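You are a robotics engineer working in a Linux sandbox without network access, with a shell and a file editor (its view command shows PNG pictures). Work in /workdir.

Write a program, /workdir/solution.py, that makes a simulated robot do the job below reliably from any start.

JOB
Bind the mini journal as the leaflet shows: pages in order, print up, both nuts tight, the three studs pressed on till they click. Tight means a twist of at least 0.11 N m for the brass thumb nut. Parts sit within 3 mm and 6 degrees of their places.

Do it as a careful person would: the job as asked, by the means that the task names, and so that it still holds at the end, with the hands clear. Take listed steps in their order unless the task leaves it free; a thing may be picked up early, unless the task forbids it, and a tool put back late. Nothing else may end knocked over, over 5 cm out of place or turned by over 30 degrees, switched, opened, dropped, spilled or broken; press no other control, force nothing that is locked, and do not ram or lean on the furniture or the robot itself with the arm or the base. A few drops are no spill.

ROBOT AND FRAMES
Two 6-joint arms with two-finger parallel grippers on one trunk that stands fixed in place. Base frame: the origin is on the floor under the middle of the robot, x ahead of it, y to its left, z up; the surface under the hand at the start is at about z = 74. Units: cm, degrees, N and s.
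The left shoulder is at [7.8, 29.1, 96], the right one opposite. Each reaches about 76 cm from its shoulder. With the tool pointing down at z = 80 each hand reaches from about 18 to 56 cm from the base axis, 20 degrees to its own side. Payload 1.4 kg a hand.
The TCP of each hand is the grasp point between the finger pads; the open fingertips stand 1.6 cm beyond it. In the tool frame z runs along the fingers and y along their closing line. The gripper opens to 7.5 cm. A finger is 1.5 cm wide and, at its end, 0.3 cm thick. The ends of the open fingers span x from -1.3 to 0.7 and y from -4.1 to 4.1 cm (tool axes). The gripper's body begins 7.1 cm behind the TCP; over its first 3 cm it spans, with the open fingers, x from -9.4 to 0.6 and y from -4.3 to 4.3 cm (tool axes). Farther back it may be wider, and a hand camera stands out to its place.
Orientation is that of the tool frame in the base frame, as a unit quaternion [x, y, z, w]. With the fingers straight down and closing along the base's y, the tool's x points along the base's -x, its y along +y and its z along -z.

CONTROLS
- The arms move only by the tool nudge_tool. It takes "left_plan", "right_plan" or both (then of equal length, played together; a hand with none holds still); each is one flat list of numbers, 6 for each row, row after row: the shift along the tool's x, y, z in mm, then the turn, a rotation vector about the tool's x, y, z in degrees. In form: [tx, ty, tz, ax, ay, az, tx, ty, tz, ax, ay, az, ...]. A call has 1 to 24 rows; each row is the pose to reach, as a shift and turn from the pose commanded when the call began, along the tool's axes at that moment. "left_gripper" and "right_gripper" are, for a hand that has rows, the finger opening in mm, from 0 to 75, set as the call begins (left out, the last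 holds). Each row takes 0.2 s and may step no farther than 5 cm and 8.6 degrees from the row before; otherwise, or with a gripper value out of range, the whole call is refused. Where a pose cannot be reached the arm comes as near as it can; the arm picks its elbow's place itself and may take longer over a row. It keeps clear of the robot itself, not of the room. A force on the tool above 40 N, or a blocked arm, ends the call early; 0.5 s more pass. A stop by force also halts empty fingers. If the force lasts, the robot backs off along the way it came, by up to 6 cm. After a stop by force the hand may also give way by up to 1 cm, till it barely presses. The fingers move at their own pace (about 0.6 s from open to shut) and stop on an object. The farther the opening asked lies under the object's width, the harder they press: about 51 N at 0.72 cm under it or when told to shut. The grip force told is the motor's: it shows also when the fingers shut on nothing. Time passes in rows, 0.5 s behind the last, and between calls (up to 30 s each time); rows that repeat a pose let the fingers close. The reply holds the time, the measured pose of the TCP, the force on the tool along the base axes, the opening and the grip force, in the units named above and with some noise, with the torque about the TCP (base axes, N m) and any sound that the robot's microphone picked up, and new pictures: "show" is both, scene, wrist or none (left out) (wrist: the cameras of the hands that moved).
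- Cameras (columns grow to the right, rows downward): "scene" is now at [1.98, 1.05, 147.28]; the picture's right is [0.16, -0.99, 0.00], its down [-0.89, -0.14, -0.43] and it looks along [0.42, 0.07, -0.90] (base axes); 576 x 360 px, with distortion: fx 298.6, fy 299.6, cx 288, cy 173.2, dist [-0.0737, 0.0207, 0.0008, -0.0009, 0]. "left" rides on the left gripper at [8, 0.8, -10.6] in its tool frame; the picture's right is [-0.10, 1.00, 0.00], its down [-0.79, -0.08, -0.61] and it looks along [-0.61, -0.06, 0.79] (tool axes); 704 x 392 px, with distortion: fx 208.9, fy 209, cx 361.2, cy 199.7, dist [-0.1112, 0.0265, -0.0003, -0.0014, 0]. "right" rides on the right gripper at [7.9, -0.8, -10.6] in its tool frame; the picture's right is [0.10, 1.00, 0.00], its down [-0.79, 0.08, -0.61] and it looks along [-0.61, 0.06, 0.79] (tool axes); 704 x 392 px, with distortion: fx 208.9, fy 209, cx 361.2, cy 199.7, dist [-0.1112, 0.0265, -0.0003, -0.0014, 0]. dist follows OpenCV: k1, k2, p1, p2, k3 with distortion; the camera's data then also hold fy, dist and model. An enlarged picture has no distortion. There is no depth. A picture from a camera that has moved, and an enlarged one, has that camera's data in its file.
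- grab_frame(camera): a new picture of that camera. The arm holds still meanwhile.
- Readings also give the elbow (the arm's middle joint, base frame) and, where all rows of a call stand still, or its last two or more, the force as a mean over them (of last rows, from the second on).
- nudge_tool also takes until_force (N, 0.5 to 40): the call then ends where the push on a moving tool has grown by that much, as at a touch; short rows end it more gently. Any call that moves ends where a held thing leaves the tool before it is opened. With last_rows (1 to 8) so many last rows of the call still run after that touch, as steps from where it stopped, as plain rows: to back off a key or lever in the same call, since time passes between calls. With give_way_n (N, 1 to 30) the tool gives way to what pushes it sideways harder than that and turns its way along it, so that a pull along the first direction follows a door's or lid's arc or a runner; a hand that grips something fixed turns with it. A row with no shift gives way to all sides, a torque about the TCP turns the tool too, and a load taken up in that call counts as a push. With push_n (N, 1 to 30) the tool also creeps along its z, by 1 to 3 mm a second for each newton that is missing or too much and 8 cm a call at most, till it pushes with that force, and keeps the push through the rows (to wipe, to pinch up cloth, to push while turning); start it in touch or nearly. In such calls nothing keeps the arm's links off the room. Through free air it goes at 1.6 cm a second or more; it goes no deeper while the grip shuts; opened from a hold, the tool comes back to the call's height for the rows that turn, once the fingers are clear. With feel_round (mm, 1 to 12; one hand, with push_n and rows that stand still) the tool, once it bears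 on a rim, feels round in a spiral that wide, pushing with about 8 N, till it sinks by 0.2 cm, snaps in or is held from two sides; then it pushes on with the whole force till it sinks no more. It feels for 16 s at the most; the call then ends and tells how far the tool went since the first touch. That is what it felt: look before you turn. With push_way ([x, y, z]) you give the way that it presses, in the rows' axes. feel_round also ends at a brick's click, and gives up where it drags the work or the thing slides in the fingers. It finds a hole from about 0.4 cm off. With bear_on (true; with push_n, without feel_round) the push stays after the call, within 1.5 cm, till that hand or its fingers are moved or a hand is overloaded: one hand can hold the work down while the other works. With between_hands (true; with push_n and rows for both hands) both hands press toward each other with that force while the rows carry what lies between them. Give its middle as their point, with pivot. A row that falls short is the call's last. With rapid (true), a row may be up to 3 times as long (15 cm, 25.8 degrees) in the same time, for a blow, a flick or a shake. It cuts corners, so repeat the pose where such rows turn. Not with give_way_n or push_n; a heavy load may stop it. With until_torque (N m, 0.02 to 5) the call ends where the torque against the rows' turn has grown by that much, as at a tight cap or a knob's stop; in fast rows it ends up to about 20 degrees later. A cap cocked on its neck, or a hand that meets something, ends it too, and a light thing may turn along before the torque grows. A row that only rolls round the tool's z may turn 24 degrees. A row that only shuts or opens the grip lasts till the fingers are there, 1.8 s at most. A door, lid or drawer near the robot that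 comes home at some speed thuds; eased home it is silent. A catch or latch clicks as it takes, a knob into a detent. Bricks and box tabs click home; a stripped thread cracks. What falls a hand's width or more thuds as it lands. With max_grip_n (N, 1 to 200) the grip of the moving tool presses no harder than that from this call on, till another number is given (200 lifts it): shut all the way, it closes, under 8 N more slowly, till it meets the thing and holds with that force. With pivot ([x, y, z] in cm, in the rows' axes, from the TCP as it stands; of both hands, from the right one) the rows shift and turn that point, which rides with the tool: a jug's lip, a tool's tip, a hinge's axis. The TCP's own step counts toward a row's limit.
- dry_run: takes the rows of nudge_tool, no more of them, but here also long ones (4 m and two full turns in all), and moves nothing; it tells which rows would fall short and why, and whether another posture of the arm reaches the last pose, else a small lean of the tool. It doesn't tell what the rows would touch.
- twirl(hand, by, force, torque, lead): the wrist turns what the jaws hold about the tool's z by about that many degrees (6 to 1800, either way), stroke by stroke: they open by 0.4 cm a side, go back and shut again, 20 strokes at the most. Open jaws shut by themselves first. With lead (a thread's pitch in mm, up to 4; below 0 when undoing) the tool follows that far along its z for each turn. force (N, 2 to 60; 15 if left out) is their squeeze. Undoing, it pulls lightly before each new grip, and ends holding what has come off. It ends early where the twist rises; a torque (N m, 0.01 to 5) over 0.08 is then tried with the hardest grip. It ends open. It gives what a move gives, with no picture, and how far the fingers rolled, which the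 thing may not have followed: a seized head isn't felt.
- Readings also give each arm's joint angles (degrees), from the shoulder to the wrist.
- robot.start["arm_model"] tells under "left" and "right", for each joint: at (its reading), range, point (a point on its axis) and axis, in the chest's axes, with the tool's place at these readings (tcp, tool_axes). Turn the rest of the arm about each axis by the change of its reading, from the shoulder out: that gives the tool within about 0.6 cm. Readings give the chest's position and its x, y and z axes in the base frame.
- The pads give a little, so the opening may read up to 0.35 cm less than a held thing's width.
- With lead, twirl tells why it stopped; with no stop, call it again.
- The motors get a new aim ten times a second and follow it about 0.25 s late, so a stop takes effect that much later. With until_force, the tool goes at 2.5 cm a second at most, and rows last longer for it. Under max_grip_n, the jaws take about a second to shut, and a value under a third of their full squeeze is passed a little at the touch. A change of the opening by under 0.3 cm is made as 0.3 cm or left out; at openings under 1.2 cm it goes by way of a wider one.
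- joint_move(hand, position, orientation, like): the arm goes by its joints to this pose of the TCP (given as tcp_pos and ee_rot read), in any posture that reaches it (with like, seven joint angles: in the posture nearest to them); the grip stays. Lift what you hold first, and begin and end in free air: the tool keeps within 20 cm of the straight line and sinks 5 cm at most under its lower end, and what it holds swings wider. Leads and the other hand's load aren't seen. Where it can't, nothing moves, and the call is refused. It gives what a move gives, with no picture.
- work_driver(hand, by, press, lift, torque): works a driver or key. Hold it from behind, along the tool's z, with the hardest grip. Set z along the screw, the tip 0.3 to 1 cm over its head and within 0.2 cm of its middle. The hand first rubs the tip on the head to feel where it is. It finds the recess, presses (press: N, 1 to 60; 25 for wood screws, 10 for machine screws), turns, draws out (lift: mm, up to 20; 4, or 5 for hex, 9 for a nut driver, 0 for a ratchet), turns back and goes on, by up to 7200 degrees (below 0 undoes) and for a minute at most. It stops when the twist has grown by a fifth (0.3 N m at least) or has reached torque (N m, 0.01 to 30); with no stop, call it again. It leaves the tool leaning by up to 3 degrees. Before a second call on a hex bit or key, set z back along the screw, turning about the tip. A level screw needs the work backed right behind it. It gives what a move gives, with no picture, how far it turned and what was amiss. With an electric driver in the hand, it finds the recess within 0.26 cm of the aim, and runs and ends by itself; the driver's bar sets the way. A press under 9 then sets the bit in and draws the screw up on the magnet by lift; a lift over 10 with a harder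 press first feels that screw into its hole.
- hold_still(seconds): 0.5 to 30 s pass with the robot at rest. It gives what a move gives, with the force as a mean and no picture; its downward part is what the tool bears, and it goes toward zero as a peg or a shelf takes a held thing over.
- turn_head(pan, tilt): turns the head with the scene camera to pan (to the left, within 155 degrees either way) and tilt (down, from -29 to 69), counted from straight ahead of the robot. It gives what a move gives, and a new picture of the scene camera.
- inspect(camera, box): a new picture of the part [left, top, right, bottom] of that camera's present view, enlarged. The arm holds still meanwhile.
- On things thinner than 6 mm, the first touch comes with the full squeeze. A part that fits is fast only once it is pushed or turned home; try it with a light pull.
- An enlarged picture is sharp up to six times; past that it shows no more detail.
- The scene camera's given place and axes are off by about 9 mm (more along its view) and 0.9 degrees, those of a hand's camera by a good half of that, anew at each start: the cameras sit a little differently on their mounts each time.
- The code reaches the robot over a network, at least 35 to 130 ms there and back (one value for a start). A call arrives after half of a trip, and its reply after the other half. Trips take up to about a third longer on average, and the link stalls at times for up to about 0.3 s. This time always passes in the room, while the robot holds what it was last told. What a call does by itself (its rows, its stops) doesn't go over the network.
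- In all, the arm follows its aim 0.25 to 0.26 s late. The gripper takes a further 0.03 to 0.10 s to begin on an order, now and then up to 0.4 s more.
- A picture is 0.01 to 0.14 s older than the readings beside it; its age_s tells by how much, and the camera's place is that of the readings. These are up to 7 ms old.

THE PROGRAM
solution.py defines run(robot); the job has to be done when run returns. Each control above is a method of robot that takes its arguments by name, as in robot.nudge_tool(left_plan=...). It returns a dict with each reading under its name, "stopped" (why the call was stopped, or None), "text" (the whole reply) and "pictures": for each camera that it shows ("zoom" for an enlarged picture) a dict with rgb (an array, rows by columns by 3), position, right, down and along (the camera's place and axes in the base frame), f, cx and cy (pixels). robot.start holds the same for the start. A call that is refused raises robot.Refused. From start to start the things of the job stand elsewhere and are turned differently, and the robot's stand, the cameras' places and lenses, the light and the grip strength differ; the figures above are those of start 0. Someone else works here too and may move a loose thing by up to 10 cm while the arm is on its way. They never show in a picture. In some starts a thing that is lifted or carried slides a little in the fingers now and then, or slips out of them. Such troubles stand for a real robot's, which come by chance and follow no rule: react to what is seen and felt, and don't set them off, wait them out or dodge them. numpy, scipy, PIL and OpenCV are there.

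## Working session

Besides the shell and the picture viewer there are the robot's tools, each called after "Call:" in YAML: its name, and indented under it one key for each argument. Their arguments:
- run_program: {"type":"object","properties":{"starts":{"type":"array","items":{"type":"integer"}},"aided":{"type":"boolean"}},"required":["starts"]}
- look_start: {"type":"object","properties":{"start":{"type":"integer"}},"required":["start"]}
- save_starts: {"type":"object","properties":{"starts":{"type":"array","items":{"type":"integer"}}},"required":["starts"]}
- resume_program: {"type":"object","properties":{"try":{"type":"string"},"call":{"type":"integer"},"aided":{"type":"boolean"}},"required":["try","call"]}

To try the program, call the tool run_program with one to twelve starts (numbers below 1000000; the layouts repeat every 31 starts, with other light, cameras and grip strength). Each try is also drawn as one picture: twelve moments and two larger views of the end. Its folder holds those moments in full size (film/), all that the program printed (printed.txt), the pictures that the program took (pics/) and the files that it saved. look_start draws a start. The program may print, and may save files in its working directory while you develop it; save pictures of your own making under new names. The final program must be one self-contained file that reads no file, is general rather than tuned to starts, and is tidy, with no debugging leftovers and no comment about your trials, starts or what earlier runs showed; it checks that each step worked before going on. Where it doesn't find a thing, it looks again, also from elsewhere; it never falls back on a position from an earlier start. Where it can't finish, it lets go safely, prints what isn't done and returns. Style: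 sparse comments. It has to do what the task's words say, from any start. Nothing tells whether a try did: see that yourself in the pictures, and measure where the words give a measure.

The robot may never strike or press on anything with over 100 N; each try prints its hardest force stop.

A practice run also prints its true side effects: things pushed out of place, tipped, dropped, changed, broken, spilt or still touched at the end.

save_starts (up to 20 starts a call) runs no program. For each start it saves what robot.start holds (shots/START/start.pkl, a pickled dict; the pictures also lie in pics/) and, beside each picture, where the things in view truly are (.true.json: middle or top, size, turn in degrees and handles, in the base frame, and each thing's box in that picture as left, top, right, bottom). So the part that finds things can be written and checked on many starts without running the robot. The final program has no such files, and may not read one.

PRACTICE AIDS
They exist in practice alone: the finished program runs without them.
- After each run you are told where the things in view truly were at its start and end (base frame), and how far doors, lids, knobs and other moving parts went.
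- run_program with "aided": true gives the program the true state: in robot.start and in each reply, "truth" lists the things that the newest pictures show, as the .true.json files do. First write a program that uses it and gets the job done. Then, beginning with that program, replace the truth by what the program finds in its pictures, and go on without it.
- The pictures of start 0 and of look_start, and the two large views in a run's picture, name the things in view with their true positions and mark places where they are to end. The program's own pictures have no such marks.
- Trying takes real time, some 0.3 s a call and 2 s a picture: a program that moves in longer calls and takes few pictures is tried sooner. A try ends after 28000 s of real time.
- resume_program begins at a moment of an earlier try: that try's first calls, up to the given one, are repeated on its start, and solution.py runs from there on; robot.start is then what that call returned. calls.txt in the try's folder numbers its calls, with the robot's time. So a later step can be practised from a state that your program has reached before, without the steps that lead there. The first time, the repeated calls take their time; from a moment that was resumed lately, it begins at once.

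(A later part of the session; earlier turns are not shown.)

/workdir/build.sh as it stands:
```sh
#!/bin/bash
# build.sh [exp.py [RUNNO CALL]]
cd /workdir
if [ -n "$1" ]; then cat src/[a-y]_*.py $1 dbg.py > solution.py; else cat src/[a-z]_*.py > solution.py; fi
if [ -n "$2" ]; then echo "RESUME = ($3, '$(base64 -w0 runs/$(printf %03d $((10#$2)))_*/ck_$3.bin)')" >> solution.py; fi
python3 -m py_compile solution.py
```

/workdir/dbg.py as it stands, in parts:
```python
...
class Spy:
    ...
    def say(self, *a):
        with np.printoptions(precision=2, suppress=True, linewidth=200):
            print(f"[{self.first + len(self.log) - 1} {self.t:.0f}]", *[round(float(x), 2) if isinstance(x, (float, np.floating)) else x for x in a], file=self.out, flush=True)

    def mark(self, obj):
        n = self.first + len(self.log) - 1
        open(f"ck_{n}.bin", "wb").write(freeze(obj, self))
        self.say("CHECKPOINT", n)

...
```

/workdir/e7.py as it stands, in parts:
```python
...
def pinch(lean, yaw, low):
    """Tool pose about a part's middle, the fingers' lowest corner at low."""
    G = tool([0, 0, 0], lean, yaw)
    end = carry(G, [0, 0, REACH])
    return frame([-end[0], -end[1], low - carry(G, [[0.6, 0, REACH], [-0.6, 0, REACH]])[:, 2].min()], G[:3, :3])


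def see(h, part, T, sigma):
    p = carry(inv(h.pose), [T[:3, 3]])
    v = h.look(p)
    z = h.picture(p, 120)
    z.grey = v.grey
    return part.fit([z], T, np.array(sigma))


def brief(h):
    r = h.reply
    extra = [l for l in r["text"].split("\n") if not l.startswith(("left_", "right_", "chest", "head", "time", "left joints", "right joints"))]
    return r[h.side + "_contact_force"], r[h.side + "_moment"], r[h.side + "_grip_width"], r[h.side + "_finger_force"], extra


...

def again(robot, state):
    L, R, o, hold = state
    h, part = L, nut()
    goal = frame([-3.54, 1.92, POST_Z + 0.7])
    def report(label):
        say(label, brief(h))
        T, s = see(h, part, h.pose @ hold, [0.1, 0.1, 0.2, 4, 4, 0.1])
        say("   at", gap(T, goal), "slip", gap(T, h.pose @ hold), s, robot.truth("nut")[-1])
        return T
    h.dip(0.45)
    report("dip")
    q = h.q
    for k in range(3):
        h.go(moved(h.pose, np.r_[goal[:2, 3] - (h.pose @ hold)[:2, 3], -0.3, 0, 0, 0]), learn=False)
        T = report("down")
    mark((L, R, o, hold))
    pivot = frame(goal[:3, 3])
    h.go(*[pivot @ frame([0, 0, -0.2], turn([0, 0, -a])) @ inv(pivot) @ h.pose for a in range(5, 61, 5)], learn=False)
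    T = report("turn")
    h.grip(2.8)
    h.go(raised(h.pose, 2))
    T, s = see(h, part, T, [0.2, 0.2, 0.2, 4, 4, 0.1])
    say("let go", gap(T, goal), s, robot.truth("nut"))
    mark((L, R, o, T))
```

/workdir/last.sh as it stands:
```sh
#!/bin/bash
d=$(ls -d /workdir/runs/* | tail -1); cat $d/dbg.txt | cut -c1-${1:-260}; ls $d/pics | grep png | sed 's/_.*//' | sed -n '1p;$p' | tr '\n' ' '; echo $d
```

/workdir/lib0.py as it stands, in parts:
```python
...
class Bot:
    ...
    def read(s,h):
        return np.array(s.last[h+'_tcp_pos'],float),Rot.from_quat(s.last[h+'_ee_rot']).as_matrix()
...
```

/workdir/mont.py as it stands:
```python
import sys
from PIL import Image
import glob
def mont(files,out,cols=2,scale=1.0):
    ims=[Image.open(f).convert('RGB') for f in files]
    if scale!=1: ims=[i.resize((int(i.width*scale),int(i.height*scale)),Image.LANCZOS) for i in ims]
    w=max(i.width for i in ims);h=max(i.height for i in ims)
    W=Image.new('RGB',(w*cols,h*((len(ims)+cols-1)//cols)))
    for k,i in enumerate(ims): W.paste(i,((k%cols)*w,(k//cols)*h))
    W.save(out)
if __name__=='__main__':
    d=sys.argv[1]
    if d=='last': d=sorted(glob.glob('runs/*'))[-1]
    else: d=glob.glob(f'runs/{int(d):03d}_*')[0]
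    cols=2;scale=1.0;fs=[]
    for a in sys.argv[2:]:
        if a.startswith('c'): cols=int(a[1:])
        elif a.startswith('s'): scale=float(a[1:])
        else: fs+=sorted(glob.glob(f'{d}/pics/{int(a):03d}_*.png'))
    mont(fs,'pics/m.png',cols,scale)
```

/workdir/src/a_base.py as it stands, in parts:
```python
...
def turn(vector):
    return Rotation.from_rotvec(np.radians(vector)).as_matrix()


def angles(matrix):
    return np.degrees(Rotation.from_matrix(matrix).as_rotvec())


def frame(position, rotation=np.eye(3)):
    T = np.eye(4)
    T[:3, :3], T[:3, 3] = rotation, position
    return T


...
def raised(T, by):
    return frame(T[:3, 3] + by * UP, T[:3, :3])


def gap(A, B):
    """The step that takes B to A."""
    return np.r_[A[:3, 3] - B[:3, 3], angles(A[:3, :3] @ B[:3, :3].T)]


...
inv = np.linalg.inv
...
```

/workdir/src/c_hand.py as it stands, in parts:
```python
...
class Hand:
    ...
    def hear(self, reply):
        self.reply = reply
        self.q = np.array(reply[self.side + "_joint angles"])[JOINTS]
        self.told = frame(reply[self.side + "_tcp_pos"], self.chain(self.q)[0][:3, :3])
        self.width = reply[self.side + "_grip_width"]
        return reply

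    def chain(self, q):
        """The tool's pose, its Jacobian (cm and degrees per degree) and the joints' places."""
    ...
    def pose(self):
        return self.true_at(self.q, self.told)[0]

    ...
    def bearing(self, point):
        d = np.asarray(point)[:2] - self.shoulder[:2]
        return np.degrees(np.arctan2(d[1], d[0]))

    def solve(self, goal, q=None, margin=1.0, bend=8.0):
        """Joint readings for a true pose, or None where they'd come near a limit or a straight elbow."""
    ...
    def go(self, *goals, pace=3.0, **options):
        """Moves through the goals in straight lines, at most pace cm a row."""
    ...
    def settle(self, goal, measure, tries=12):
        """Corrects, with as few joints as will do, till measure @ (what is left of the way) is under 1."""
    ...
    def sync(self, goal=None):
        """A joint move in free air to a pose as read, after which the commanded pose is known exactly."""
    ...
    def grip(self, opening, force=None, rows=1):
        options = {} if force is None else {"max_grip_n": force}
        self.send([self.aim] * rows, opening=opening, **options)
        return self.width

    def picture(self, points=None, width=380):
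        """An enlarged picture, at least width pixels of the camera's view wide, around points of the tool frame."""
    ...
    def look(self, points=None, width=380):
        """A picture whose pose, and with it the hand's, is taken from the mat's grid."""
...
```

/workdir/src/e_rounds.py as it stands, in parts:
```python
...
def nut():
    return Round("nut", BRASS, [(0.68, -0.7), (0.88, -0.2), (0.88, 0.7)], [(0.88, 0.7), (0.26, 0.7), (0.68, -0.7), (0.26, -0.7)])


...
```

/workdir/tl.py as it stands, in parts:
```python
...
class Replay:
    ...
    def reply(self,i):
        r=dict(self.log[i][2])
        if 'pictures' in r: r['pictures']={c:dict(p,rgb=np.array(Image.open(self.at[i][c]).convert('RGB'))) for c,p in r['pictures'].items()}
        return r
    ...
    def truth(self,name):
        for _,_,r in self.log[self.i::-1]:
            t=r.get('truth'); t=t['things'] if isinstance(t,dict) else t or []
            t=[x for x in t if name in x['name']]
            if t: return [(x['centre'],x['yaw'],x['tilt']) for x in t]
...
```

```bash
cd /workdir && ./last.sh
```

```text
[343 405] dip ([0.4, -1.2, -0.5], [0.04, 0.0, 0.03], 1.7, 16.0, [])
[345 405]    at [-0.13  0.04 -0.02  0.77  0.49 -1.25] slip [-0.    0.    0.    0.23  0.01  0.27] 0.62 ([38.9, 10.5, 81.7], -85.0, 1)
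[346 409] down ([-0.5, -1.0, -0.3], [-0.06, 0.01, 0.01], 1.7, 16.2, [])
[348 409]    at [-0.16  0.02 -0.42  0.26 -0.18 -1.68] slip [-0.01 -0.    0.01 -0.42 -0.92 -0.19] 0.65 ([38.9, 10.4, 81.3], -85.0, 0)
[349 412] down ([0.4, -0.6, 0.2], [-0.02, 0.05, -0.01], 1.7, 16.3, [])
[351 412]    at [-0.15  0.01 -0.39  0.23 -0.31 -1.5 ] slip [-0.01 -0.    0.01 -0.31 -1.08  0.08] 0.68 ([38.9, 10.4, 81.3], -85.0, 0)
[352 414] down ([-1.6, 0.1, 0.9], [0.04, 0.02, 0.02], 1.7, 16.2, [])
[354 414]    at [-0.12  0.05 -0.38 -0.03 -0.34 -1.69] slip [-0.01 -0.    0.01 -0.48 -1.23 -0.15] 0.63 ([38.9, 10.4, 81.3], -85.0, 0)
[354 414] CHECKPOINT 354
[355 419] turn ([1.7, -0.9, 1.2], [0.05, -0.01, 0.02], 1.7, 16.3, [])
[357 419]    at [ -0.02   0.22  -0.41  -0.39  -0.04 -61.37] slip [ 0.01  0.    0.   -1.2  -0.15 -0.12] 0.63 ([38.9, 10.4, 81.3], -143.0, 0)
[361 422] let go [ -0.07   0.2   -0.33  -0.32  -0.22 -61.37] 0.87 [([58.7, 1.0, 74.8], -92.0, 90), ([38.9, 10.4, 81.3], -143.0, 0)]
[361 422] CHECKPOINT 361
386 405 /workdir/runs/028_start17
```

```bash
cd /workdir && python3 - <<'E'
s=open('e6.py').read()
open('e7.py','w').write(s[:s.index('def again')]+'''def again(robot, state):
    L, R, o, T = state
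    h, part = L, nut()
    T = frame(T[:3, 3])
    G = pinch(0, -20, -0.1)
    h.go(raised(T @ G, 3))
    h.sync()
    for k in range(4):
        h.go(raised(T @ G, 1.5))
        T, s = see(h, part, T, [0.2, 0.2, 0.2, 1, 1, 0.1])
        T = frame(T[:3, 3])
        h.go(T @ G, pace=0.7)
        T, s = see(h, part, T, [0.2, 0.2, 0.2, 1, 1, 0.1])
        T = frame(T[:3, 3])
        h.settle(T @ G, np.diag(1 / np.array([0.1, 0.1, 0.12, 1.5, 1.5, 4])))
        say("nut", T[:3, 3], s, robot.truth("nut")[-1])
        r = h.hear(robot.twirl(hand="left", by=360 if k == 0 else 720, force=15, torque=0.15, lead=1.0))
        h.aim = h.told
        say("twirl", brief(h))
        T, s = see(h, part, T, [0.2, 0.2, 0.2, 1, 1, 0.1])
        T = frame(T[:3, 3])
        say("nut", T[:3, 3], s, robot.truth("nut")[-1], "hand", gap(h.pose, T @ G))
        h.go(raised(h.pose, 2))
        h.sync()
    mark((L, R, o, T))
''')
E
./build.sh e7.py 28 361
```

```text
(no output)
```

Call:
resume_program:
  try: "028_start17"
  call: 361
  aided: true

```text
start 17: the program ran to its end; ended at 520 s after 54 calls; force stops 0; side effects: none; picture: runs/029_start17/film.png
truly, at the start (base frame, cm): red page middle [35.0, 31.5, 75.8], turned -90.0 degrees; yellow page middle [50.0, -5.4, 75.8], turned -90.0 degrees; blue page middle [50.0, 40.5, 75.8], turned -90.0 degrees; brown page middle [35.0, -14.5, 75.8], turned -90.0 degrees; pink page middle [50.0, 22.5, 75.8], turned -90.0 degrees; green page middle [35.0, 40.6, 75.8], turned -90.0 degrees; orange page middle [35.0, -5.5, 75.8], turned -90.0 degrees; purple page middle [50.0, 31.6, 75.8], turned -90.0 degrees; teal page middle [35.0, 22.5, 75.8], turned -90.0 degrees; rose-printed cover middle [50.0, -14.5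, 76.0], turned -90.0 degrees; dark spine strip middle [50.0, -23.0, 75.8], turned -90.0 degrees; red cover stud middle [30.1, 14.9, 75.3], turned 119.0 degrees; green cover stud middle [32.9, 3.7, 75.3], turned -95.0 degrees; brass thumb nut middle [58.7, 1.0, 74.8], turned -92.0 degrees; brass thumb nut middle [54.7, 7.5, 75.6], turned -84.0 degrees; journal back board middle [42.5, 8.5, 79.5], turned -90.0 degrees
truly, at the end (base frame, cm): red page middle [37.4, 9.3, 78.7], turned 133.0 degrees; blue page middle [37.4, 9.4, 79.0], turned 133.0 degrees; brown page middle [37.5, 9.3, 79.2], turned 133.0 degrees; pink page middle [37.4, 9.3, 79.4], turned 133.0 degrees; orange page middle [37.5, 9.3, 79.7], turned 133.0 degrees; rose-printed cover middle [37.6, 9.3, 80.4], turned 133.0 degrees; dark spine strip middle [38.9, 8.0, 80.3], turned 134.0 degrees; red cover stud middle [30.1, 14.9, 75.3], turned 119.0 degrees; green cover stud middle [32.9, 3.7, 75.3], turned -95.0 degrees; brass thumb nut middle [58.7, 1.0, 74.8], turned -92.0 degrees; brass thumb nut middle [41.5, 10.4, 81.4], turned -116.0 degrees; journal back board middle [37.5, 9.3, 80.0], turned 133.0 degrees; binding block middle [42.5, 8.5, 76.6], turned -90.0 degrees; grey project board middle [42.5, 8.5, 74.8], turned -90.0 degrees; journal leaflet middle [74.7, 9.6, 87.3], turned -89.0 degrees; brown muslin middle [56.0, -43.3, 76.6], its own corners [[53.9, -43.8, 74.1], [57.5, -51.0, 74.8], [53.3, -37.5, 79.5], [59.1, -31.4, 74.1]], 13% lying open
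```

```bash
cd /workdir && ./last.sh 500
```

```text
[371 432] nut [-3.71  1.93 81.54] 0.77 ([38.9, 10.4, 81.3], -143.0, 0)
[372 478] twirl ([0.3, 0.1, -0.3], [-0.03, -0.01, 0.0], 7.48, 0.0, ['fingers rolled: 360.0', 'strokes: 4'])
[374 478] nut [-3.68  1.9  81.49] 0.0 ([41.5, 10.4, 81.4], -116.0, 5) hand [ 1.77  0.24  0.4  -0.76 -0.12  2.89]
[384 488] nut [-3.6   1.86 81.48] 0.02 ([41.5, 10.4, 81.4], -116.0, 5)
[385 494] twirl ([0.4, -0.4, -0.1], [-0.01, 0.02, 0.01], 0.0, 0.1, ['fingers rolled: 0.0', 'strokes: 0', 'stopped: the jaws are shut, and hold nothing'])
[387 494] nut [-3.58  1.87 81.41] 0.0 ([41.5, 10.4, 81.4], -116.0, 5) hand [-0.06  0.22 -0.04  0.21 -0.1  -0.38]
[398 505] nut [-3.58  1.79 81.32] 0.02 ([41.5, 10.4, 81.4], -116.0, 5)
[399 507] twirl ([-0.6, 0.5, -0.3], [0.01, -0.02, 0.02], 0.0, 0.1, ['fingers rolled: 0.0', 'strokes: 0', 'stopped: the jaws are shut, and hold nothing'])
[401 507] nut [-3.57  1.82 81.32] 0.0 ([41.5, 10.4, 81.4], -116.0, 5) hand [-0.08 -0.02  0.05 -0.15  0.05  0.56]
[410 515] nut [-3.47  1.81 81.27] 0.02 ([41.5, 10.4, 81.4], -116.0, 5)
[411 517] twirl ([0.0, -0.1, 0.7], [0.01, 0.03, 0.01], 0.0, 0.1, ['fingers rolled: 0.0', 'strokes: 0', 'stopped: the jaws are shut, and hold nothing'])
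[413 517] nut [-3.51  1.76 81.29] 0.02 ([41.5, 10.4, 81.4], -116.0, 5) hand [-0.    0.09 -0.   -0.02  0.04 -0.39]
[415 520] CHECKPOINT 415
407 462 /workdir/runs/029_start17
```

```bash
cd /workdir && ls runs/029*/film; python3 -c "
from PIL import Image
im=Image.open('runs/029_start17/film.png'); print(im.size)"; python3 mont.py 29 411 412 415 416 c2 s0.8
```

```text
00_403s.png
01_403s.png
02_425s.png
03_425s.png
04_425s.png
05_479s.png
06_479s.png
07_504s.png
08_504s.png
09_504s.png
10_520s.png
11_520s.png
(1280, 1000)
```

View /workdir/runs/029_start17/film.png

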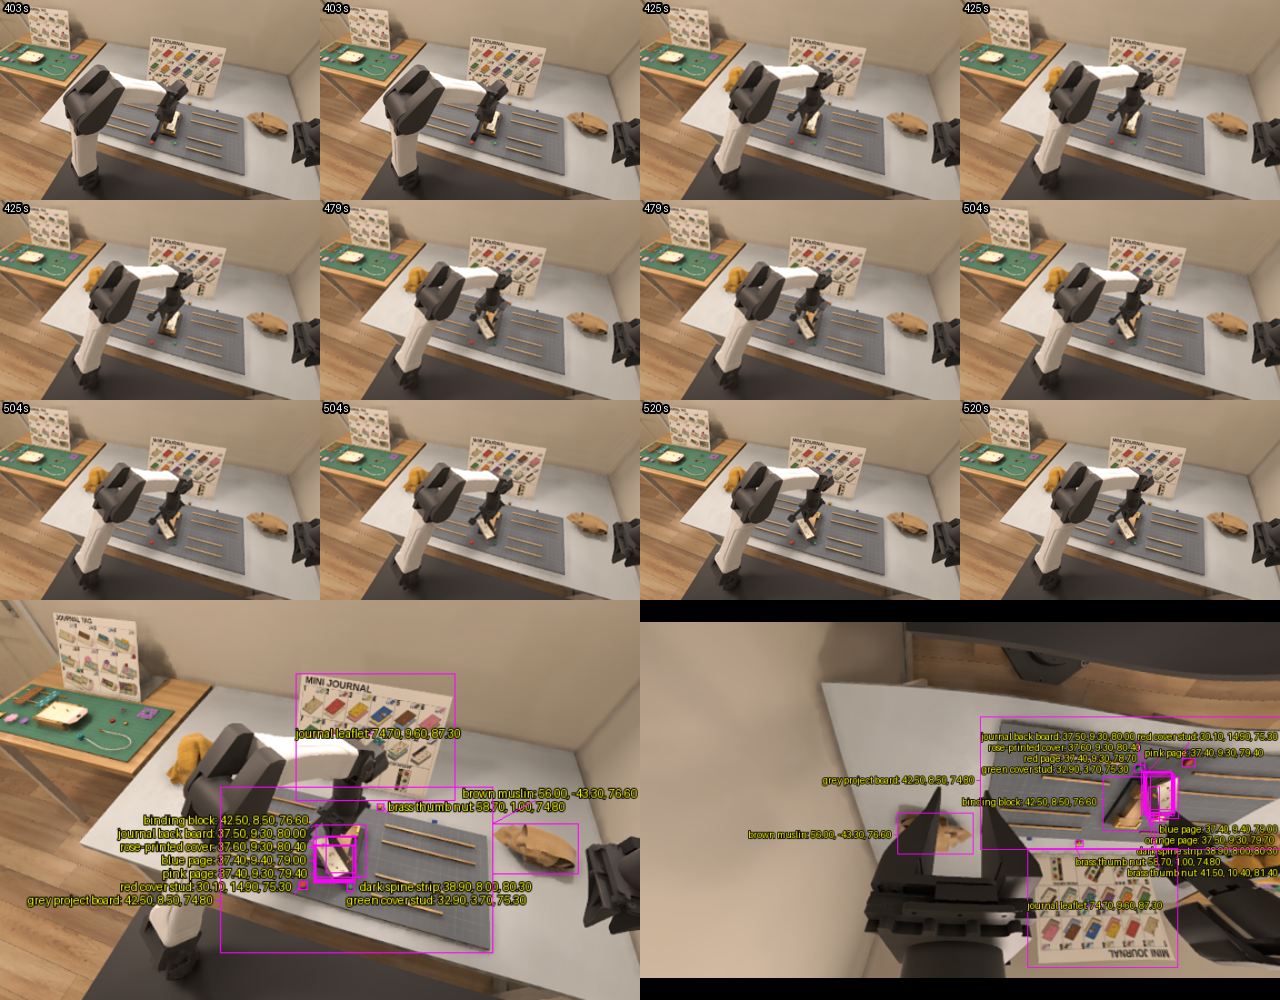

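```bash
cd /workdir && python3 - <<'E'
s=open('e6.py').read()
open('e7.py','w').write(s[:s.index('def again')]+'''def again(robot, state):
    L, R, o, T = state
    h, part = L, nut()
    T = frame([-3.6, 1.9, 81.3])
    b = h.bearing(T[:3, 3])
    h.go(raised(T @ pinch(14, b + 60, -0.1), 2))
    h.sync()
    for k in range(12):
        G = pinch(14, b + 60, -0.1)
        h.go(T @ G, pace=0.7)
        T, s = see(h, part, T, [0.2, 0.2, 0.1, 1, 1, 0.1])
        T = frame(T[:3, 3])
        h.settle(T @ G, np.diag(1 / np.array([0.1, 0.1, 0.15, 1.5, 1.5, 4])))
        say("nut", T[:3, 3], s, robot.truth("nut")[-1], robot.truth("back board"))
        h.grip(0, 12)
        start, m = h.pose, []
        for a0 in (0, 60):
            h.go(*[T @ frame([0, 0, -0.25], turn([0, 0, -a])) @ inv(T) @ start for a in range(a0 + 5, a0 + 61, 5)], learn=False)
            m += [h.reply["left_moment"][2], h.reply["left_contact_force"], brief(h)[-1]]
        T2, s = see(h, part, T, [0.2, 0.2, 0.1, 1, 1, 0.1])
        say("    turned", m, gap(T2, T)[:3], s, robot.truth("nut")[-1])
        h.grip(3.0)
        h.go(*[T @ pinch(14, b + a, 0.1) for a in range(-55, 56, 5)], learn=False)
        if k % 3 == 2:
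            mark((L, R, o, T))
''')
E
./build.sh e7.py 28 361
```

```text
(no output)
```

Call:
resume_program:
  try: "028_start17"
  call: 361
  aided: true

```text
start 17: the program ran to its end; ended at 676 s after 153 calls; force stops 0; side effects: none; picture: runs/030_start17/film.png
truly, at the start (base frame, cm): red page middle [35.0, 31.5, 75.8], turned -90.0 degrees; yellow page middle [50.0, -5.4, 75.8], turned -90.0 degrees; blue page middle [50.0, 40.5, 75.8], turned -90.0 degrees; brown page middle [35.0, -14.5, 75.8], turned -90.0 degrees; pink page middle [50.0, 22.5, 75.8], turned -90.0 degrees; green page middle [35.0, 40.6, 75.8], turned -90.0 degrees; orange page middle [35.0, -5.5, 75.8], turned -90.0 degrees; purple page middle [50.0, 31.6, 75.8], turned -90.0 degrees; teal page middle [35.0, 22.5, 75.8], turned -90.0 degrees; rose-printed cover middle [50.0, -14.5, 76.0], turned -90.0 degrees; dark spine strip middle [50.0, -23.0, 75.8], turned -90.0 degrees; red cover stud middle [30.1, 14.9, 75.3], turned 119.0 degrees; green cover stud middle [32.9, 3.7, 75.3], turned -95.0 degrees; brass thumb nut middle [58.7, 1.0, 74.8], turned -92.0 degrees; brass thumb nut middle [54.7, 7.5, 75.6], turned -84.0 degrees; journal back board middle [42.5, 8.5, 79.5], turned -90.0 degrees
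truly, at the end (base frame, cm): red page middle [42.5, 8.4, 78.2], turned -90.0 degrees; yellow page middle [42.5, 8.5, 78.4], turned -90.0 degrees; blue page middle [42.5, 8.4, 78.5], turned -90.0 degrees; brown page middle [42.5, 8.5, 78.8], turned -90.0 degrees; pink page middle [42.6, 8.5, 79.0], turned -90.0 degrees; green page middle [42.6, 8.6, 79.2], turned -90.0 degrees; orange page middle [42.5, 8.5, 79.3], turned -90.0 degrees; purple page middle [42.6, 8.5, 79.5], turned -90.0 degrees; teal page middle [42.6, 8.5, 79.6], turned -90.0 degrees; rose-printed cover middle [42.5, 8.4, 80.0], turned -91.0 degrees; dark spine strip middle [42.5, 10.3, 80.1], turned -90.0 degrees; red cover stud middle [30.1, 14.9, 75.3], turned 119.0 degrees; green cover stud middle [32.9, 3.7, 75.3], turned -95.0 degrees; brass thumb nut middle [58.7, 1.0, 74.8], turned -92.0 degrees; brass thumb nut middle [38.9, 10.4, 81.0], turned -101.0 degrees; journal back board middle [42.5, 8.5, 79.5], turned -90.0 degrees
```

```bash
cd /workdir && ./last.sh 300
```

```text
[368 432] nut [-3.7   1.88 81.44] 0.9 ([38.9, 10.4, 81.3], -143.0, 0) [([42.5, 8.5, 79.5], -91.0, 0)]
[373 441]     turned [0.05, [0.8, 0.0, 1.0], [], 0.01, [-0.3, -0.1, 0.2], []] [ 0.11  0.14 -0.03] 0.58 ([38.9, 10.4, 81.3], 99.0, 0)
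[383 456] nut [-3.75  1.8  81.44] 0.88 ([38.9, 10.4, 81.3], 99.0, 0) [([42.5, 8.5, 79.5], -90.0, 0)]
[388 465]     turned [0.01, [-0.3, 0.1, 2.3], [], -0.01, [0.1, 0.0, 0.7], []] [ 0.18  0.31 -0.05] 0.53 ([38.9, 10.4, 81.3], -22.0, 0)
[396 477] nut [-3.74  1.86 81.42] 0.83 ([38.9, 10.4, 81.3], -22.0, 0) [([42.5, 8.5, 79.5], -90.0, 0)]
[401 486]     turned [0.03, [-1.8, 0.1, 0.8], [], -0.01, [1.2, -1.5, 2.9], []] [ 0.19  0.26 -0.06] 0.78 ([38.9, 10.4, 81.2], -141.0, 0)
[404 494] CHECKPOINT 404
[408 497] nut [-3.75  1.82 81.38] 0.92 ([38.9, 10.4, 81.2], -141.0, 0) [([42.5, 8.5, 79.5], -91.0, 0)]
[413 505]     turned [0.01, [-0.1, 0.4, 0.2], [], 0.03, [-0.8, 0.8, -0.4], []] [ 0.22  0.26 -0.03] 0.6 ([38.9, 10.4, 81.2], 112.0, 0)
[420 516] nut [-3.66  1.93 81.37] 0.9 ([38.9, 10.4, 81.2], 112.0, 0) [([42.5, 8.5, 79.5], -90.0, 0)]
[425 526]     turned [0.01, [0.5, -0.1, 0.2], [], -0.03, [0.1, -0.5, -0.4], []] [ 0.13  0.11 -0.08] 0.7 ([38.9, 10.4, 81.2], -8.0, 0)
[432 536] nut [-3.68  1.82 81.32] 0.87 ([38.9, 10.4, 81.2], -8.0, 0) [([42.5, 8.4, 79.5], -90.0, 0)]
[437 546]     turned [0.01, [-0.4, 0.6, 1.5], [], 0.03, [-0.2, -0.6, 0.5], []] [ 0.03  0.16 -0.04] 0.68 ([38.9, 10.4, 81.1], -127.0, 0)
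[440 553] CHECKPOINT 440
[444 556] nut [-3.76  1.84 81.33] 0.87 ([38.9, 10.4, 81.1], -127.0, 0) [([42.5, 8.5, 79.5], -91.0, 0)]
[449 565]     turned [0.0, [-2.1, 0.5, 0.2], [], 0.01, [-0.3, -0.3, -0.3], []] [ 0.22  0.29 -0.05] 0.53 ([38.9, 10.4, 81.1], 113.0, 0)
[456 576] nut [-3.71  1.86 81.28] 0.92 ([38.9, 10.4, 81.1], 113.0, 0) [([42.5, 8.5, 79.5], -91.0, 0)]
[461 586]     turned [0.03, [-0.2, 0.5, 0.6], [], 0.03, [-0.1, 1.0, -0.6], []] [ 0.16  0.2  -0.06] 0.72 ([38.9, 10.4, 81.1], -6.0, 0)
[469 598] nut [-3.7   1.85 81.27] 0.9 ([38.9, 10.4, 81.1], -6.0, 0) [([42.5, 8.5, 79.5], -90.0, 0)]
[474 607]     turned [0.03, [-1.3, 0.3, 0.2], [], 0.03, [1.8, 0.2, 2.2], []] [ 0.15  0.22 -0.07] 0.52 ([38.9, 10.4, 81.1], -113.0, 0)
[477 615] CHECKPOINT 477
[482 619] nut [-3.71  1.83 81.24] 0.92 ([38.9, 10.4, 81.1], -113.0, 0) [([42.5, 8.5, 79.5], -90.0, 0)]
[487 628]     turned [0.04, [-0.7, 1.1, 1.0], [], -0.01, [0.1, -0.1, 0.2], []] [ 0.13  0.24 -0.07] 0.72 ([38.9, 10.4, 81.0], 126.0, 0)
[494 639] nut [-3.75  1.82 81.2 ] 0.9 ([38.9, 10.4, 81.0], 126.0, 0) [([42.5, 8.5, 79.5], -90.0, 0)]
[499 648]     turned [0.01, [-1.0, 0.4, 0.8], [], 0.01, [1.0, -0.4, -0.4], []] [ 0.19  0.19 -0.05] 0.6 ([38.9, 10.3, 81.0], 20.0, 0)
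[506 659] nut [-3.75  1.77 81.2 ] 0.93 ([38.9, 10.3, 81.0], 20.0, 0) [([42.5, 8.4, 79.5], -90.0, 0)]
[511 668]     turned [-0.01, [0.3, 0.4, 1.2], [], 0.0, [0.5, 0.8, -0.1], []] [ 0.2   0.29 -0.07] 0.65 ([38.9, 10.4, 81.0], -101.0, 0)
[514 676] CHECKPOINT 514
408 566 /workdir/runs/030_start17
```

```bash
cd /workdir && python3 - <<'E'
s=open('e6.py').read()
open('e7.py','w').write(s[:s.index('def again')]+'''def again(robot, state):
    L, R, o, T = state
    h, part = L, nut()
    T = frame([-3.6, 1.9, 80.9])
    b = h.bearing(T[:3, 3])
    for k, force in enumerate([6] * 9 + [6, 8, 12, 16, 25, 40]):
        G = pinch(14, b + 60, -0.1)
        h.go(T @ G, pace=0.7)
        h.look()
        h.settle(T @ G, np.diag(1 / np.array([0.1, 0.1, 0.15, 1.5, 1.5, 4])))
        h.grip(0, force)
        start, m = h.pose, []
        for a0 in (0, 30, 60, 90):
            h.go(*[T @ frame([0, 0, -0.25], turn([0, 0, -a])) @ inv(T) @ start for a in range(a0 + 5, a0 + 31, 5)], learn=False)
            m += [h.reply["left_moment"][2], round(float(angles(h.pose[:3, :3] @ start[:3, :3].T)[2]) + a0 + 30, 1)] + brief(h)[-1]
        h.picture()
        say(force, h.reply["left_finger_force"], m, robot.truth("nut")[-1], robot.truth("back board"))
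        h.grip(3.0)
        h.go(*[T @ pinch(14, b + a, 0.1) for a in range(-55, 56, 5)], learn=False)
        if k % 2 == 0:
            mark((L, R, o, T))
''')
E
./build.sh e7.py 30 514
```

```text
(no output)
```

Call:
resume_program:
  try: "030_start17"
  call: 514
  aided: true

```text
start 17: the program ran to its end; ended at 1017 s after 185 calls; force stops 0; side effects: none; picture: runs/031_start17/film.png
truly, at the start (base frame, cm): red page middle [35.0, 31.5, 75.8], turned -90.0 degrees; yellow page middle [50.0, -5.4, 75.8], turned -90.0 degrees; blue page middle [50.0, 40.5, 75.8], turned -90.0 degrees; brown page middle [35.0, -14.5, 75.8], turned -90.0 degrees; pink page middle [50.0, 22.5, 75.8], turned -90.0 degrees; green page middle [35.0, 40.6, 75.8], turned -90.0 degrees; orange page middle [35.0, -5.5, 75.8], turned -90.0 degrees; purple page middle [50.0, 31.6, 75.8], turned -90.0 degrees; teal page middle [35.0, 22.5, 75.8], turned -90.0 degrees; rose-printed cover middle [50.0, -14.5, 76.0], turned -90.0 degrees; dark spine strip middle [50.0, -23.0, 75.8], turned -90.0 degrees; red cover stud middle [30.1, 14.9, 75.3], turned 119.0 degrees; green cover stud middle [32.9, 3.7, 75.3], turned -95.0 degrees; brass thumb nut middle [58.7, 1.0, 74.8], turned -92.0 degrees; brass thumb nut middle [54.7, 7.5, 75.6], turned -84.0 degrees; journal back board middle [42.5, 8.5, 79.5], turned -90.0 degrees
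truly, at the end (base frame, cm): red page middle [42.5, 8.4, 78.2], turned -91.0 degrees; yellow page middle [42.5, 8.5, 78.4], turned -91.0 degrees; blue page middle [42.5, 8.4, 78.5], turned -90.0 degrees; brown page middle [42.5, 8.5, 78.8], turned -90.0 degrees; pink page middle [42.6, 8.5, 79.0], turned -90.0 degrees; green page middle [42.6, 8.6, 79.1], turned -90.0 degrees; orange page middle [42.5, 8.5, 79.3], turned -90.0 degrees; purple page middle [42.6, 8.5, 79.5], turned -90.0 degrees; teal page middle [42.6, 8.5, 79.6], turned -90.0 degrees; rose-printed cover middle [42.4, 8.4, 80.0], turned -91.0 degrees; dark spine strip middle [42.5, 10.3, 80.0], turned -91.0 degrees; red cover stud middle [30.1, 14.9, 75.3], turned 119.0 degrees; green cover stud middle [32.9, 3.7, 75.3], turned -95.0 degrees; blue cover stud middle [58.3, -15.0, 74.8], turned -24.0 degrees; brass thumb nut middle [58.7, 1.0, 74.8], turned -92.0 degrees; brass thumb nut middle [38.9, 10.4, 80.8], turned -146.0 degrees
```

```bash
cd /workdir && ./last.sh 300
```

```text
[523 691] 6 2.1 [0.06, 0.3, 0.02, 0.0, 0.01, 0.3, 0.0, 0.4] ([38.9, 10.4, 81.0], 157.0, 0) [([42.5, 8.5, 79.5], -91.0, 0)]
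[526 698] CHECKPOINT 526
[534 712] 6 7.5 [0.02, -0.0, 0.0, 0.5, 0.01, 0.5, 0.03, 0.5] ([39.0, 10.4, 80.9], 38.0, 0) [([42.5, 8.5, 79.5], -90.0, 0)]
[546 735] 6 2.6 [0.05, 0.3, 0.04, 0.2, 0.01, 0.3, -0.03, 0.1] ([39.0, 10.4, 80.9], -66.0, 0) [([42.5, 8.5, 79.5], -91.0, 0)]
[549 742] CHECKPOINT 549
[558 756] 6 4.7 [-0.01, 0.2, 0.0, -0.0, 0.01, 0.1, 0.0, 0.3] ([39.0, 10.4, 80.9], 177.0, 0) [([42.5, 8.5, 79.5], -91.0, 0)]
[569 778] 6 3.7 [0.01, 0.2, 0.01, 0.1, 0.05, 0.2, 0.0, 0.2] ([39.0, 10.4, 80.9], 68.0, 0) [([42.6, 8.4, 79.5], -90.0, 0)]
[572 785] CHECKPOINT 572
[581 799] 6 9.9 [0.01, 0.2, 0.0, 0.2, -0.01, 0.2, 0.01, 0.5] ([39.0, 10.4, 80.8], -51.0, 0) [([42.5, 8.5, 79.5], -91.0, 0)]
[594 823] 6 3.2 [0.04, 0.3, 0.02, 0.1, 0.08, 0.5, 0.01, 0.3] ([39.0, 10.4, 80.8], -69.0, 0) [([42.6, 8.5, 79.5], -90.0, 0)]
[597 831] CHECKPOINT 597
[611 852] 6 4.5 [0.04, 0.1, 0.03, 0.4, 0.03, 0.3, -0.01, 0.1] ([38.9, 10.4, 80.8], -70.0, 0) [([42.5, 8.5, 79.5], -91.0, 0)]
[622 873] 6 3.8 [0.01, 0.1, 0.06, 0.3, 0.06, 0.5, -0.02, 0.0] ([39.0, 10.4, 80.8], -71.0, 0) [([42.5, 8.5, 79.5], -91.0, 0)]
[625 881] CHECKPOINT 625
[635 897] 6 4.1 [0.0, 0.2, 0.06, 0.6, 0.01, 0.4, 0.03, 0.2] ([39.0, 10.4, 80.8], -72.0, 0) [([42.6, 8.5, 79.5], -91.0, 0)]
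[649 921] 8 8.6 [-0.01, 0.0, 0.03, 0.4, 0.03, 0.3, 0.0, 0.2] ([39.0, 10.4, 80.8], -84.0, 0) [([42.5, 8.5, 79.5], -91.0, 0)]
[652 929] CHECKPOINT 652
[660 942] 12 12.5 [0.06, 0.6, -0.05, -0.1, 0.07, 0.8, 0.1, 1.0] ([39.0, 10.4, 80.8], -105.0, 0) [([42.6, 8.5, 79.5], -91.0, 0)]
[672 964] 16 15.0 [0.08, 0.8, 0.03, 0.3, 0.05, 0.6, 0.04, 0.9] ([39.0, 10.4, 80.8], -107.0, 0) [([42.6, 8.5, 79.5], -91.0, 0)]
[675 972] CHECKPOINT 675
[684 986] 25 23.6 [0.14, 1.0, 0.12, 1.2, 0.1, 1.0, 0.09, 0.2] ([39.0, 10.5, 80.9], -122.0, 2) [([42.6, 8.5, 79.6], -91.0, 2)]
[696 1009] 40 33.5 [0.24, 2.0, 0.06, 1.0, 0.13, 1.3, 0.28, 2.1] ([38.9, 10.4, 80.8], -146.0, 0) [([42.5, 8.5, 79.5], -91.0, 0)]
[699 1017] CHECKPOINT 699
572 760 /workdir/runs/031_start17
```

```bash
cd /workdir && python3 - <<'E'
s=open('e6.py').read()
open('e7.py','w').write(s[:s.index('def again')]+'''def again(robot, state):
    L, R, o, T = state
    h, part = L, nut()
    T = frame([-3.6, 1.9, 80.9])
    b = h.bearing(T[:3, 3])
    def stiff():
        q = h.solve(h.world @ h.aim, h.q)
        e, h.error, r, h.rest = h.error, h.error * 0, h.rest, h.rest * 0
        q = h.solve(h.world @ h.aim, h.q)
        h.error, h.rest = e, r
        J = h.chain(h.q)[1]
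        tau = np.degrees(J[:3].T @ h.reply["left_contact_force"]) / 100 + J[3:].T @ h.reply["left_moment"]
        return q - h.q, tau
    for k, force in enumerate([30, 30, 45, 200, 200]):
        G = pinch(14, b + 60, -0.1)
        h.go(T @ G, pace=0.7)
        h.look()
        h.settle(T @ G, np.diag(1 / np.array([0.1, 0.1, 0.15, 1.5, 1.5, 4])))
        h.grip(0, force)
        start, m = h.pose, []
        if k < 2:
            try:
                h.go(*[T @ frame([0, 0, -0.3], turn([0, 0, -a])) @ inv(T) @ start for a in range(5, 111, 5)], learn=False, until_torque=0.1)
            except Trouble as e:
                say(e)
            h.picture()
            say(force, angles(h.pose[:3, :3] @ start[:3, :3].T), brief(h), robot.truth("nut")[-1], robot.truth("back board"))
        else:
            for a in range(8, 65, 8):
                h.go(T @ frame([0, 0, -0.3 - 0.2 * (k - 2)], turn([0, 0, -a])) @ inv(T) @ start, learn=False)
                h.picture()
                say(force, a, brief(h), robot.truth("nut")[-1], robot.truth("back board")[0][1:], *stiff())
        h.grip(3.0)
        h.go(raised(h.pose, 1.5))
        h.sync()
        a0 = int(angles(h.pose[:3, :3] @ start[:3, :3].T)[2]) + 60
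        h.go(*[T @ pinch(14, b + a, 1.1) for a in range(a0, 61, 5)], learn=False)
        if k == 2:
            mark((L, R, o, T))
''')
E
./build.sh e7.py 31 572
```

```text
(no output)
```

Call:
resume_program:
  try: "031_start17"
  call: 572
  aided: true

```text
start 17: the program ran to its end; ended at 901 s after 96 calls; force stops 0; side effects: none; picture: runs/032_start17/film.png
truly, at the start (base frame, cm): red page middle [35.0, 31.5, 75.8], turned -90.0 degrees; yellow page middle [50.0, -5.4, 75.8], turned -90.0 degrees; blue page middle [50.0, 40.5, 75.8], turned -90.0 degrees; brown page middle [35.0, -14.5, 75.8], turned -90.0 degrees; pink page middle [50.0, 22.5, 75.8], turned -90.0 degrees; green page middle [35.0, 40.6, 75.8], turned -90.0 degrees; orange page middle [35.0, -5.5, 75.8], turned -90.0 degrees; purple page middle [50.0, 31.6, 75.8], turned -90.0 degrees; teal page middle [35.0, 22.5, 75.8], turned -90.0 degrees; rose-printed cover middle [50.0, -14.5, 76.0], turned -90.0 degrees; dark spine strip middle [50.0, -23.0, 75.8], turned -90.0 degrees; red cover stud middle [30.1, 14.9, 75.3], turned 119.0 degrees; green cover stud middle [32.9, 3.7, 75.3], turned -95.0 degrees; brass thumb nut middle [58.7, 1.0, 74.8], turned -92.0 degrees; brass thumb nut middle [54.7, 7.5, 75.6], turned -84.0 degrees; journal back board middle [42.5, 8.5, 79.5], turned -90.0 degrees
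truly, at the end (base frame, cm): red page middle [42.6, 8.4, 78.2], turned -91.0 degrees; yellow page middle [42.5, 8.5, 78.4], turned -91.0 degrees; blue page middle [42.5, 8.4, 78.5], turned -91.0 degrees; brown page middle [42.6, 8.5, 78.8], turned -91.0 degrees; pink page middle [42.6, 8.5, 79.0], turned -91.0 degrees; green page middle [42.6, 8.6, 79.1], turned -91.0 degrees; orange page middle [42.5, 8.5, 79.3], turned -91.0 degrees; purple page middle [42.6, 8.5, 79.5], turned -91.0 degrees; teal page middle [42.6, 8.4, 79.6], turned -91.0 degrees; rose-printed cover middle [42.5, 8.4, 80.0], turned -91.0 degrees; dark spine strip middle [42.6, 10.3, 80.0], turned -91.0 degrees; red cover stud middle [30.1, 14.9, 75.3], turned 119.0 degrees; green cover stud middle [32.9, 3.7, 75.3], turned -95.0 degrees; blue cover stud middle [58.3, -15.0, 74.8], turned -24.0 degrees; brass thumb nut middle [58.7, 1.0, 74.8], turned -92.0 degrees; brass thumb nut middle [39.0, 10.4, 80.8], turned 147.0 degrees
```

```bash
cd /workdir && ./last.sh 400 | sed 's/np.float64//g; s/  */ /g'
```

```text
[579 796] 30 [ -0.07 -0.21 -109.61] ([1.8, -0.7, 2.0], [-0.01, 0.08, -0.01], 1.68, 26.8, []) ([38.9, 10.4, 80.8], -42.0, 0) [([42.5, 8.5, 79.5], -91.0, 0)]
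[590 817] the left hand was stopped: stopped in row 11 (left hand): the torque grew by the amount asked; the commanded pose is now the measured one
[591 817] 30 [ 0.29 -0.46 -49.63] ([-0.7, 0.6, 1.1], [0.0, 0.02, -0.02], 1.6, 25.9, ['stopped in row 11 (left hand): the torque grew by the amount asked; the commanded pose is now the measured one']) ([39.0, 10.4, 80.8], -88.0, 0) [([42.6, 8.5, 79.5], -90.0, 0)]
[601 830] 45 8 ([-1.2, 0.4, 3.5], [0.05, -0.04, 0.09], 1.56, 42.2, []) ([39.0, 10.4, 80.8], -93.0, 0) (-91.0, 0) [ 0.09 0.06 0.34 -0.89 -0.11 -0.38] [ 0.03 -1.12 -0.41 0.21 0.01 0.05]
[603 832] 45 16 ([-1.2, -0.3, 1.2], [0.01, -0.01, 0.05], 1.56, 41.9, []) ([39.0, 10.4, 80.8], -100.0, 0) (-91.0, 0) [-0.1 0.31 0.02 -0.49 -0.35 -0.91] [ 0.3 -0.33 0.01 0.17 -0.13 0.05]
[605 833] 45 24 ([-0.1, 0.4, 1.8], [-0.03, -0.08, 0.04], 1.56, 41.4, []) ([39.0, 10.4, 80.8], -107.0, 0) (-91.0, 0) [-0.1 0.01 0.52 -1.07 -0.18 -0.98] [-0.15 -0.7 -0.42 -0.06 0.07 0.03]
[607 835] 45 32 ([0.1, -0.5, 2.0], [0.05, 0.04, 0.14], 1.56, 41.6, []) ([39.0, 10.4, 80.8], -114.0, 0) (-91.0, 0) [ 0.09 0.16 0.23 -0.69 -0.1 -1.2 ] [ 0. -0.71 -0.57 -0.08 -0.01 0.15]
[609 837] 45 40 ([-0.8, -1.0, 2.3], [-0.08, -0.02, 0.16], 1.56, 41.6, []) ([39.0, 10.4, 80.8], -122.0, 0) (-91.0, 0) [-0.03 -0.13 0.65 -1.24 -0.26 -1.67] [ 0.33 -0.88 -0.58 -0.09 -0.23 0.23]
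[611 838] 45 48 ([-0.3, 0.1, 2.4], [-0.08, 0.01, 0.21], 1.56, 41.7, []) ([39.0, 10.4, 80.8], -129.0, 0) (-91.0, 0) [ 0.03 0.14 0.26 -0.78 -0.32 -1.81] [-0.18 -0.86 -0.52 -0.04 -0.03 0.23]
[613 840] 45 56 ([0.9, -0.4, 2.5], [-0.04, -0.03, 0.19], 1.56, 41.3, []) ([39.0, 10.4, 80.8], -137.0, 0) (-91.0, 0) [-0.01 -0.03 0.55 -1.01 -0.36 -1.82] [-0.24 -1.08 -1.03 -0.36 0.06 0.19]
[615 842] 45 64 ([-0.8, 0.6, 0.4], [-0.06, -0.01, 0.3], 1.58, 42.6, []) ([39.0, 10.4, 80.8], -144.0, 0) (-91.0, 0) [ 0.13 -0.03 0.52 -0.82 -0.25 -2.43] [-0.33 -0.06 0.23 0.19 0.06 0.3 ]
[619 849] CHECKPOINT 619
[625 855] 200 8 ([-0.6, 0.3, 0.3], [-0.02, -0.02, 0.17], 1.62, 54.6, []) ([39.0, 10.4, 80.8], -144.0, 0) (-91.0, 0) [ 0.12 0.35 0.16 -0.91 -0.19 -1.36] [-0.14 -0.05 0.14 0.13 0.01 0.15]
[627 857] 200 16 ([0.9, -1.3, 2.3], [0.05, 0.06, 0.1], 1.56, 53.7, []) ([39.0, 10.4, 80.8], -144.0, 0) (-91.0, 0) [ 0.04 0.13 0.69 -1.24 -0.4 -1.08] [ 0.13 -0.95 -1.02 -0.33 -0.08 0.15]
[629 858] 200 24 ([-0.7, -0.5, 2.3], [0.0, 0.01, 0.26], 1.56, 54.2, []) ([39.0, 10.4, 80.8], -150.0, 0) (-91.0, 0) [ 0.14 0.36 0.25 -0.77 -0.51 -2.05] [ 0.05 -0.79 -0.44 0.02 -0.08 0.27]
[631 860] 200 32 ([0.2, 0.2, -0.5], [0.02, -0.06, 0.32], 1.56, 54.1, []) ([39.0, 10.4, 80.8], -157.0, 0) (-91.0, 0) [ 0.14 0.14 0.62 -1.12 -0.58 -2.26] [-0.43 0.13 0.06 -0.04 0.18 0.29]
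[633 862] 200 40 ([-0.8, -0.7, 3.0], [-0.01, -0.03, 0.37], 1.56, 53.8, []) ([39.0, 10.4, 80.8], -165.0, 0) (-91.0, 0) [ 0.12 0.17 0.6 -1.12 -0.6 -2.63] [ 0.02 -1.08 -0.66 -0.04 -0.07 0.4 ]
[635 864] 200 48 ([0.5, -1.0, 1.6], [-0.04, 0.08, 0.38], 1.56, 54.0, []) ([39.0, 10.4, 80.8], -172.0, 0) (-91.0, 0) [-0. 0.16 0.67 -1.12 -0.81 -2.85] [-0.16 -0.66 -0.7 -0.23 -0.06 0.42]
[637 865] 200 56 ([-0.1, -0.8, 1.4], [-0.01, 0.01, 0.49], 1.56, 54.0, []) ([39.0, 10.4, 80.8], -179.0, 0) (-91.0, 0) [ 0.06 0.1 0.84 -1.12 -0.71 -3.27] [-0.21 -0.55 -0.47 -0.12 0.01 0.51]
[639 867] 200 64 ([0.0, -1.2, 1.7], [-0.03, 0.08, 0.51], 1.56, 53.7, []) ([39.0, 10.4, 80.8], 173.0, 0) (-91.0, 0) [ 0.12 0.01 0.8 -1. -0.73 -3.48] [-0.12 -0.65 -0.61 -0.15 -0.08 0.55]
[650 881] 200 8 ([-1.6, -0.2, 3.5], [0.05, -0.07, 0.06], 1.6, 53.8, []) ([39.0, 10.4, 80.8], 173.0, 0) (-91.0, 0) [-0.01 0.49 0.69 -1.57 0.01 -0.79] [ 0.34 -1.15 -0.43 0.19 -0.1 0.04]
[652 883] 200 16 ([-2.0, -0.1, 3.1], [-0.05, -0.06, 0.23], 1.56, 54.0, []) ([39.0, 10.4, 80.8], 173.0, 0) (-91.0, 0) [-0. 0.47 0.63 -1.73 -0.31 -2.22] [ 0.22 -0.99 -0.23 0.25 -0.17 0.22]
[654 885] 200 24 ([-0.1, -1.3, 4.5], [0.07, -0.01, 0.47], 1.58, 54.4, []) ([39.0, 10.4, 80.8], 168.0, 0) (-91.0, 0) [-0.01 0.5 0.69 -1.97 -0.22 -3.3 ] [-0.03 -1.68 -1.3 -0.24 -0.04 0.5 ]
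[656 886] 200 32 ([-2.4, 0.1, 3.6], [-0.04, -0.04, 0.51], 1.58, 53.7, []) ([39.0, 10.4, 80.8], 161.0, 0) (-91.0, 0) [ 0.08 0.58 0.56 -1.75 -0.31 -3.51] [-0.05 -1.09 -0.18 0.35 -0.1 0.5 ]
[658 888] 200 40 ([-1.1, 0.0, 2.0], [-0.02, -0.05, 0.54], 1.6, 54.1, []) ([39.0, 10.4, 80.8], 154.0, 0) (-91.0, 0) [ 0.06 0.61 0.53 -1.67 -0.34 -3.59] [-0.31 -0.66 -0.21 0.11 0.05 0.53]
[660 890] 200 48 ([-0.2, -0.4, 4.1], [-0.06, 0.0, 0.6], 1.6, 53.6, []) ([39.0, 10.4, 80.8], 148.0, 0) (-91.0, 0) [ 0.03 0.61 0.5 -1.59 -0.48 -4.22] [-0.43 -1.52 -1.07 -0.17 0.04 0.62]
[662 892] 200 56 ([0.1, -1.9, 4.3], [-0.02, 0.02, 0.49], 1.64, 54.0, []) ([39.0, 10.4, 80.8], 147.0, 0) (-91.0, 0) [ 0.18 0.46 0.66 -1.5 -0.19 -3.55] [ 0.1 -1.69 -1.46 -0.39 -0.16 0.56]
[664 893] 200 64 ([-0.9, -0.3, 3.1], [-0.05, 0.03, 0.36], 1.68, 53.6, []) ([39.0, 10.4, 80.8], 147.0, 0) (-91.0, 0) [ 0.14 0.38 0.81 -1.19 -0.24 -2.85] [-0.08 -1.05 -0.55 0.05 -0.08 0.4 ]
634 727 /workdir/runs/032_start17
```

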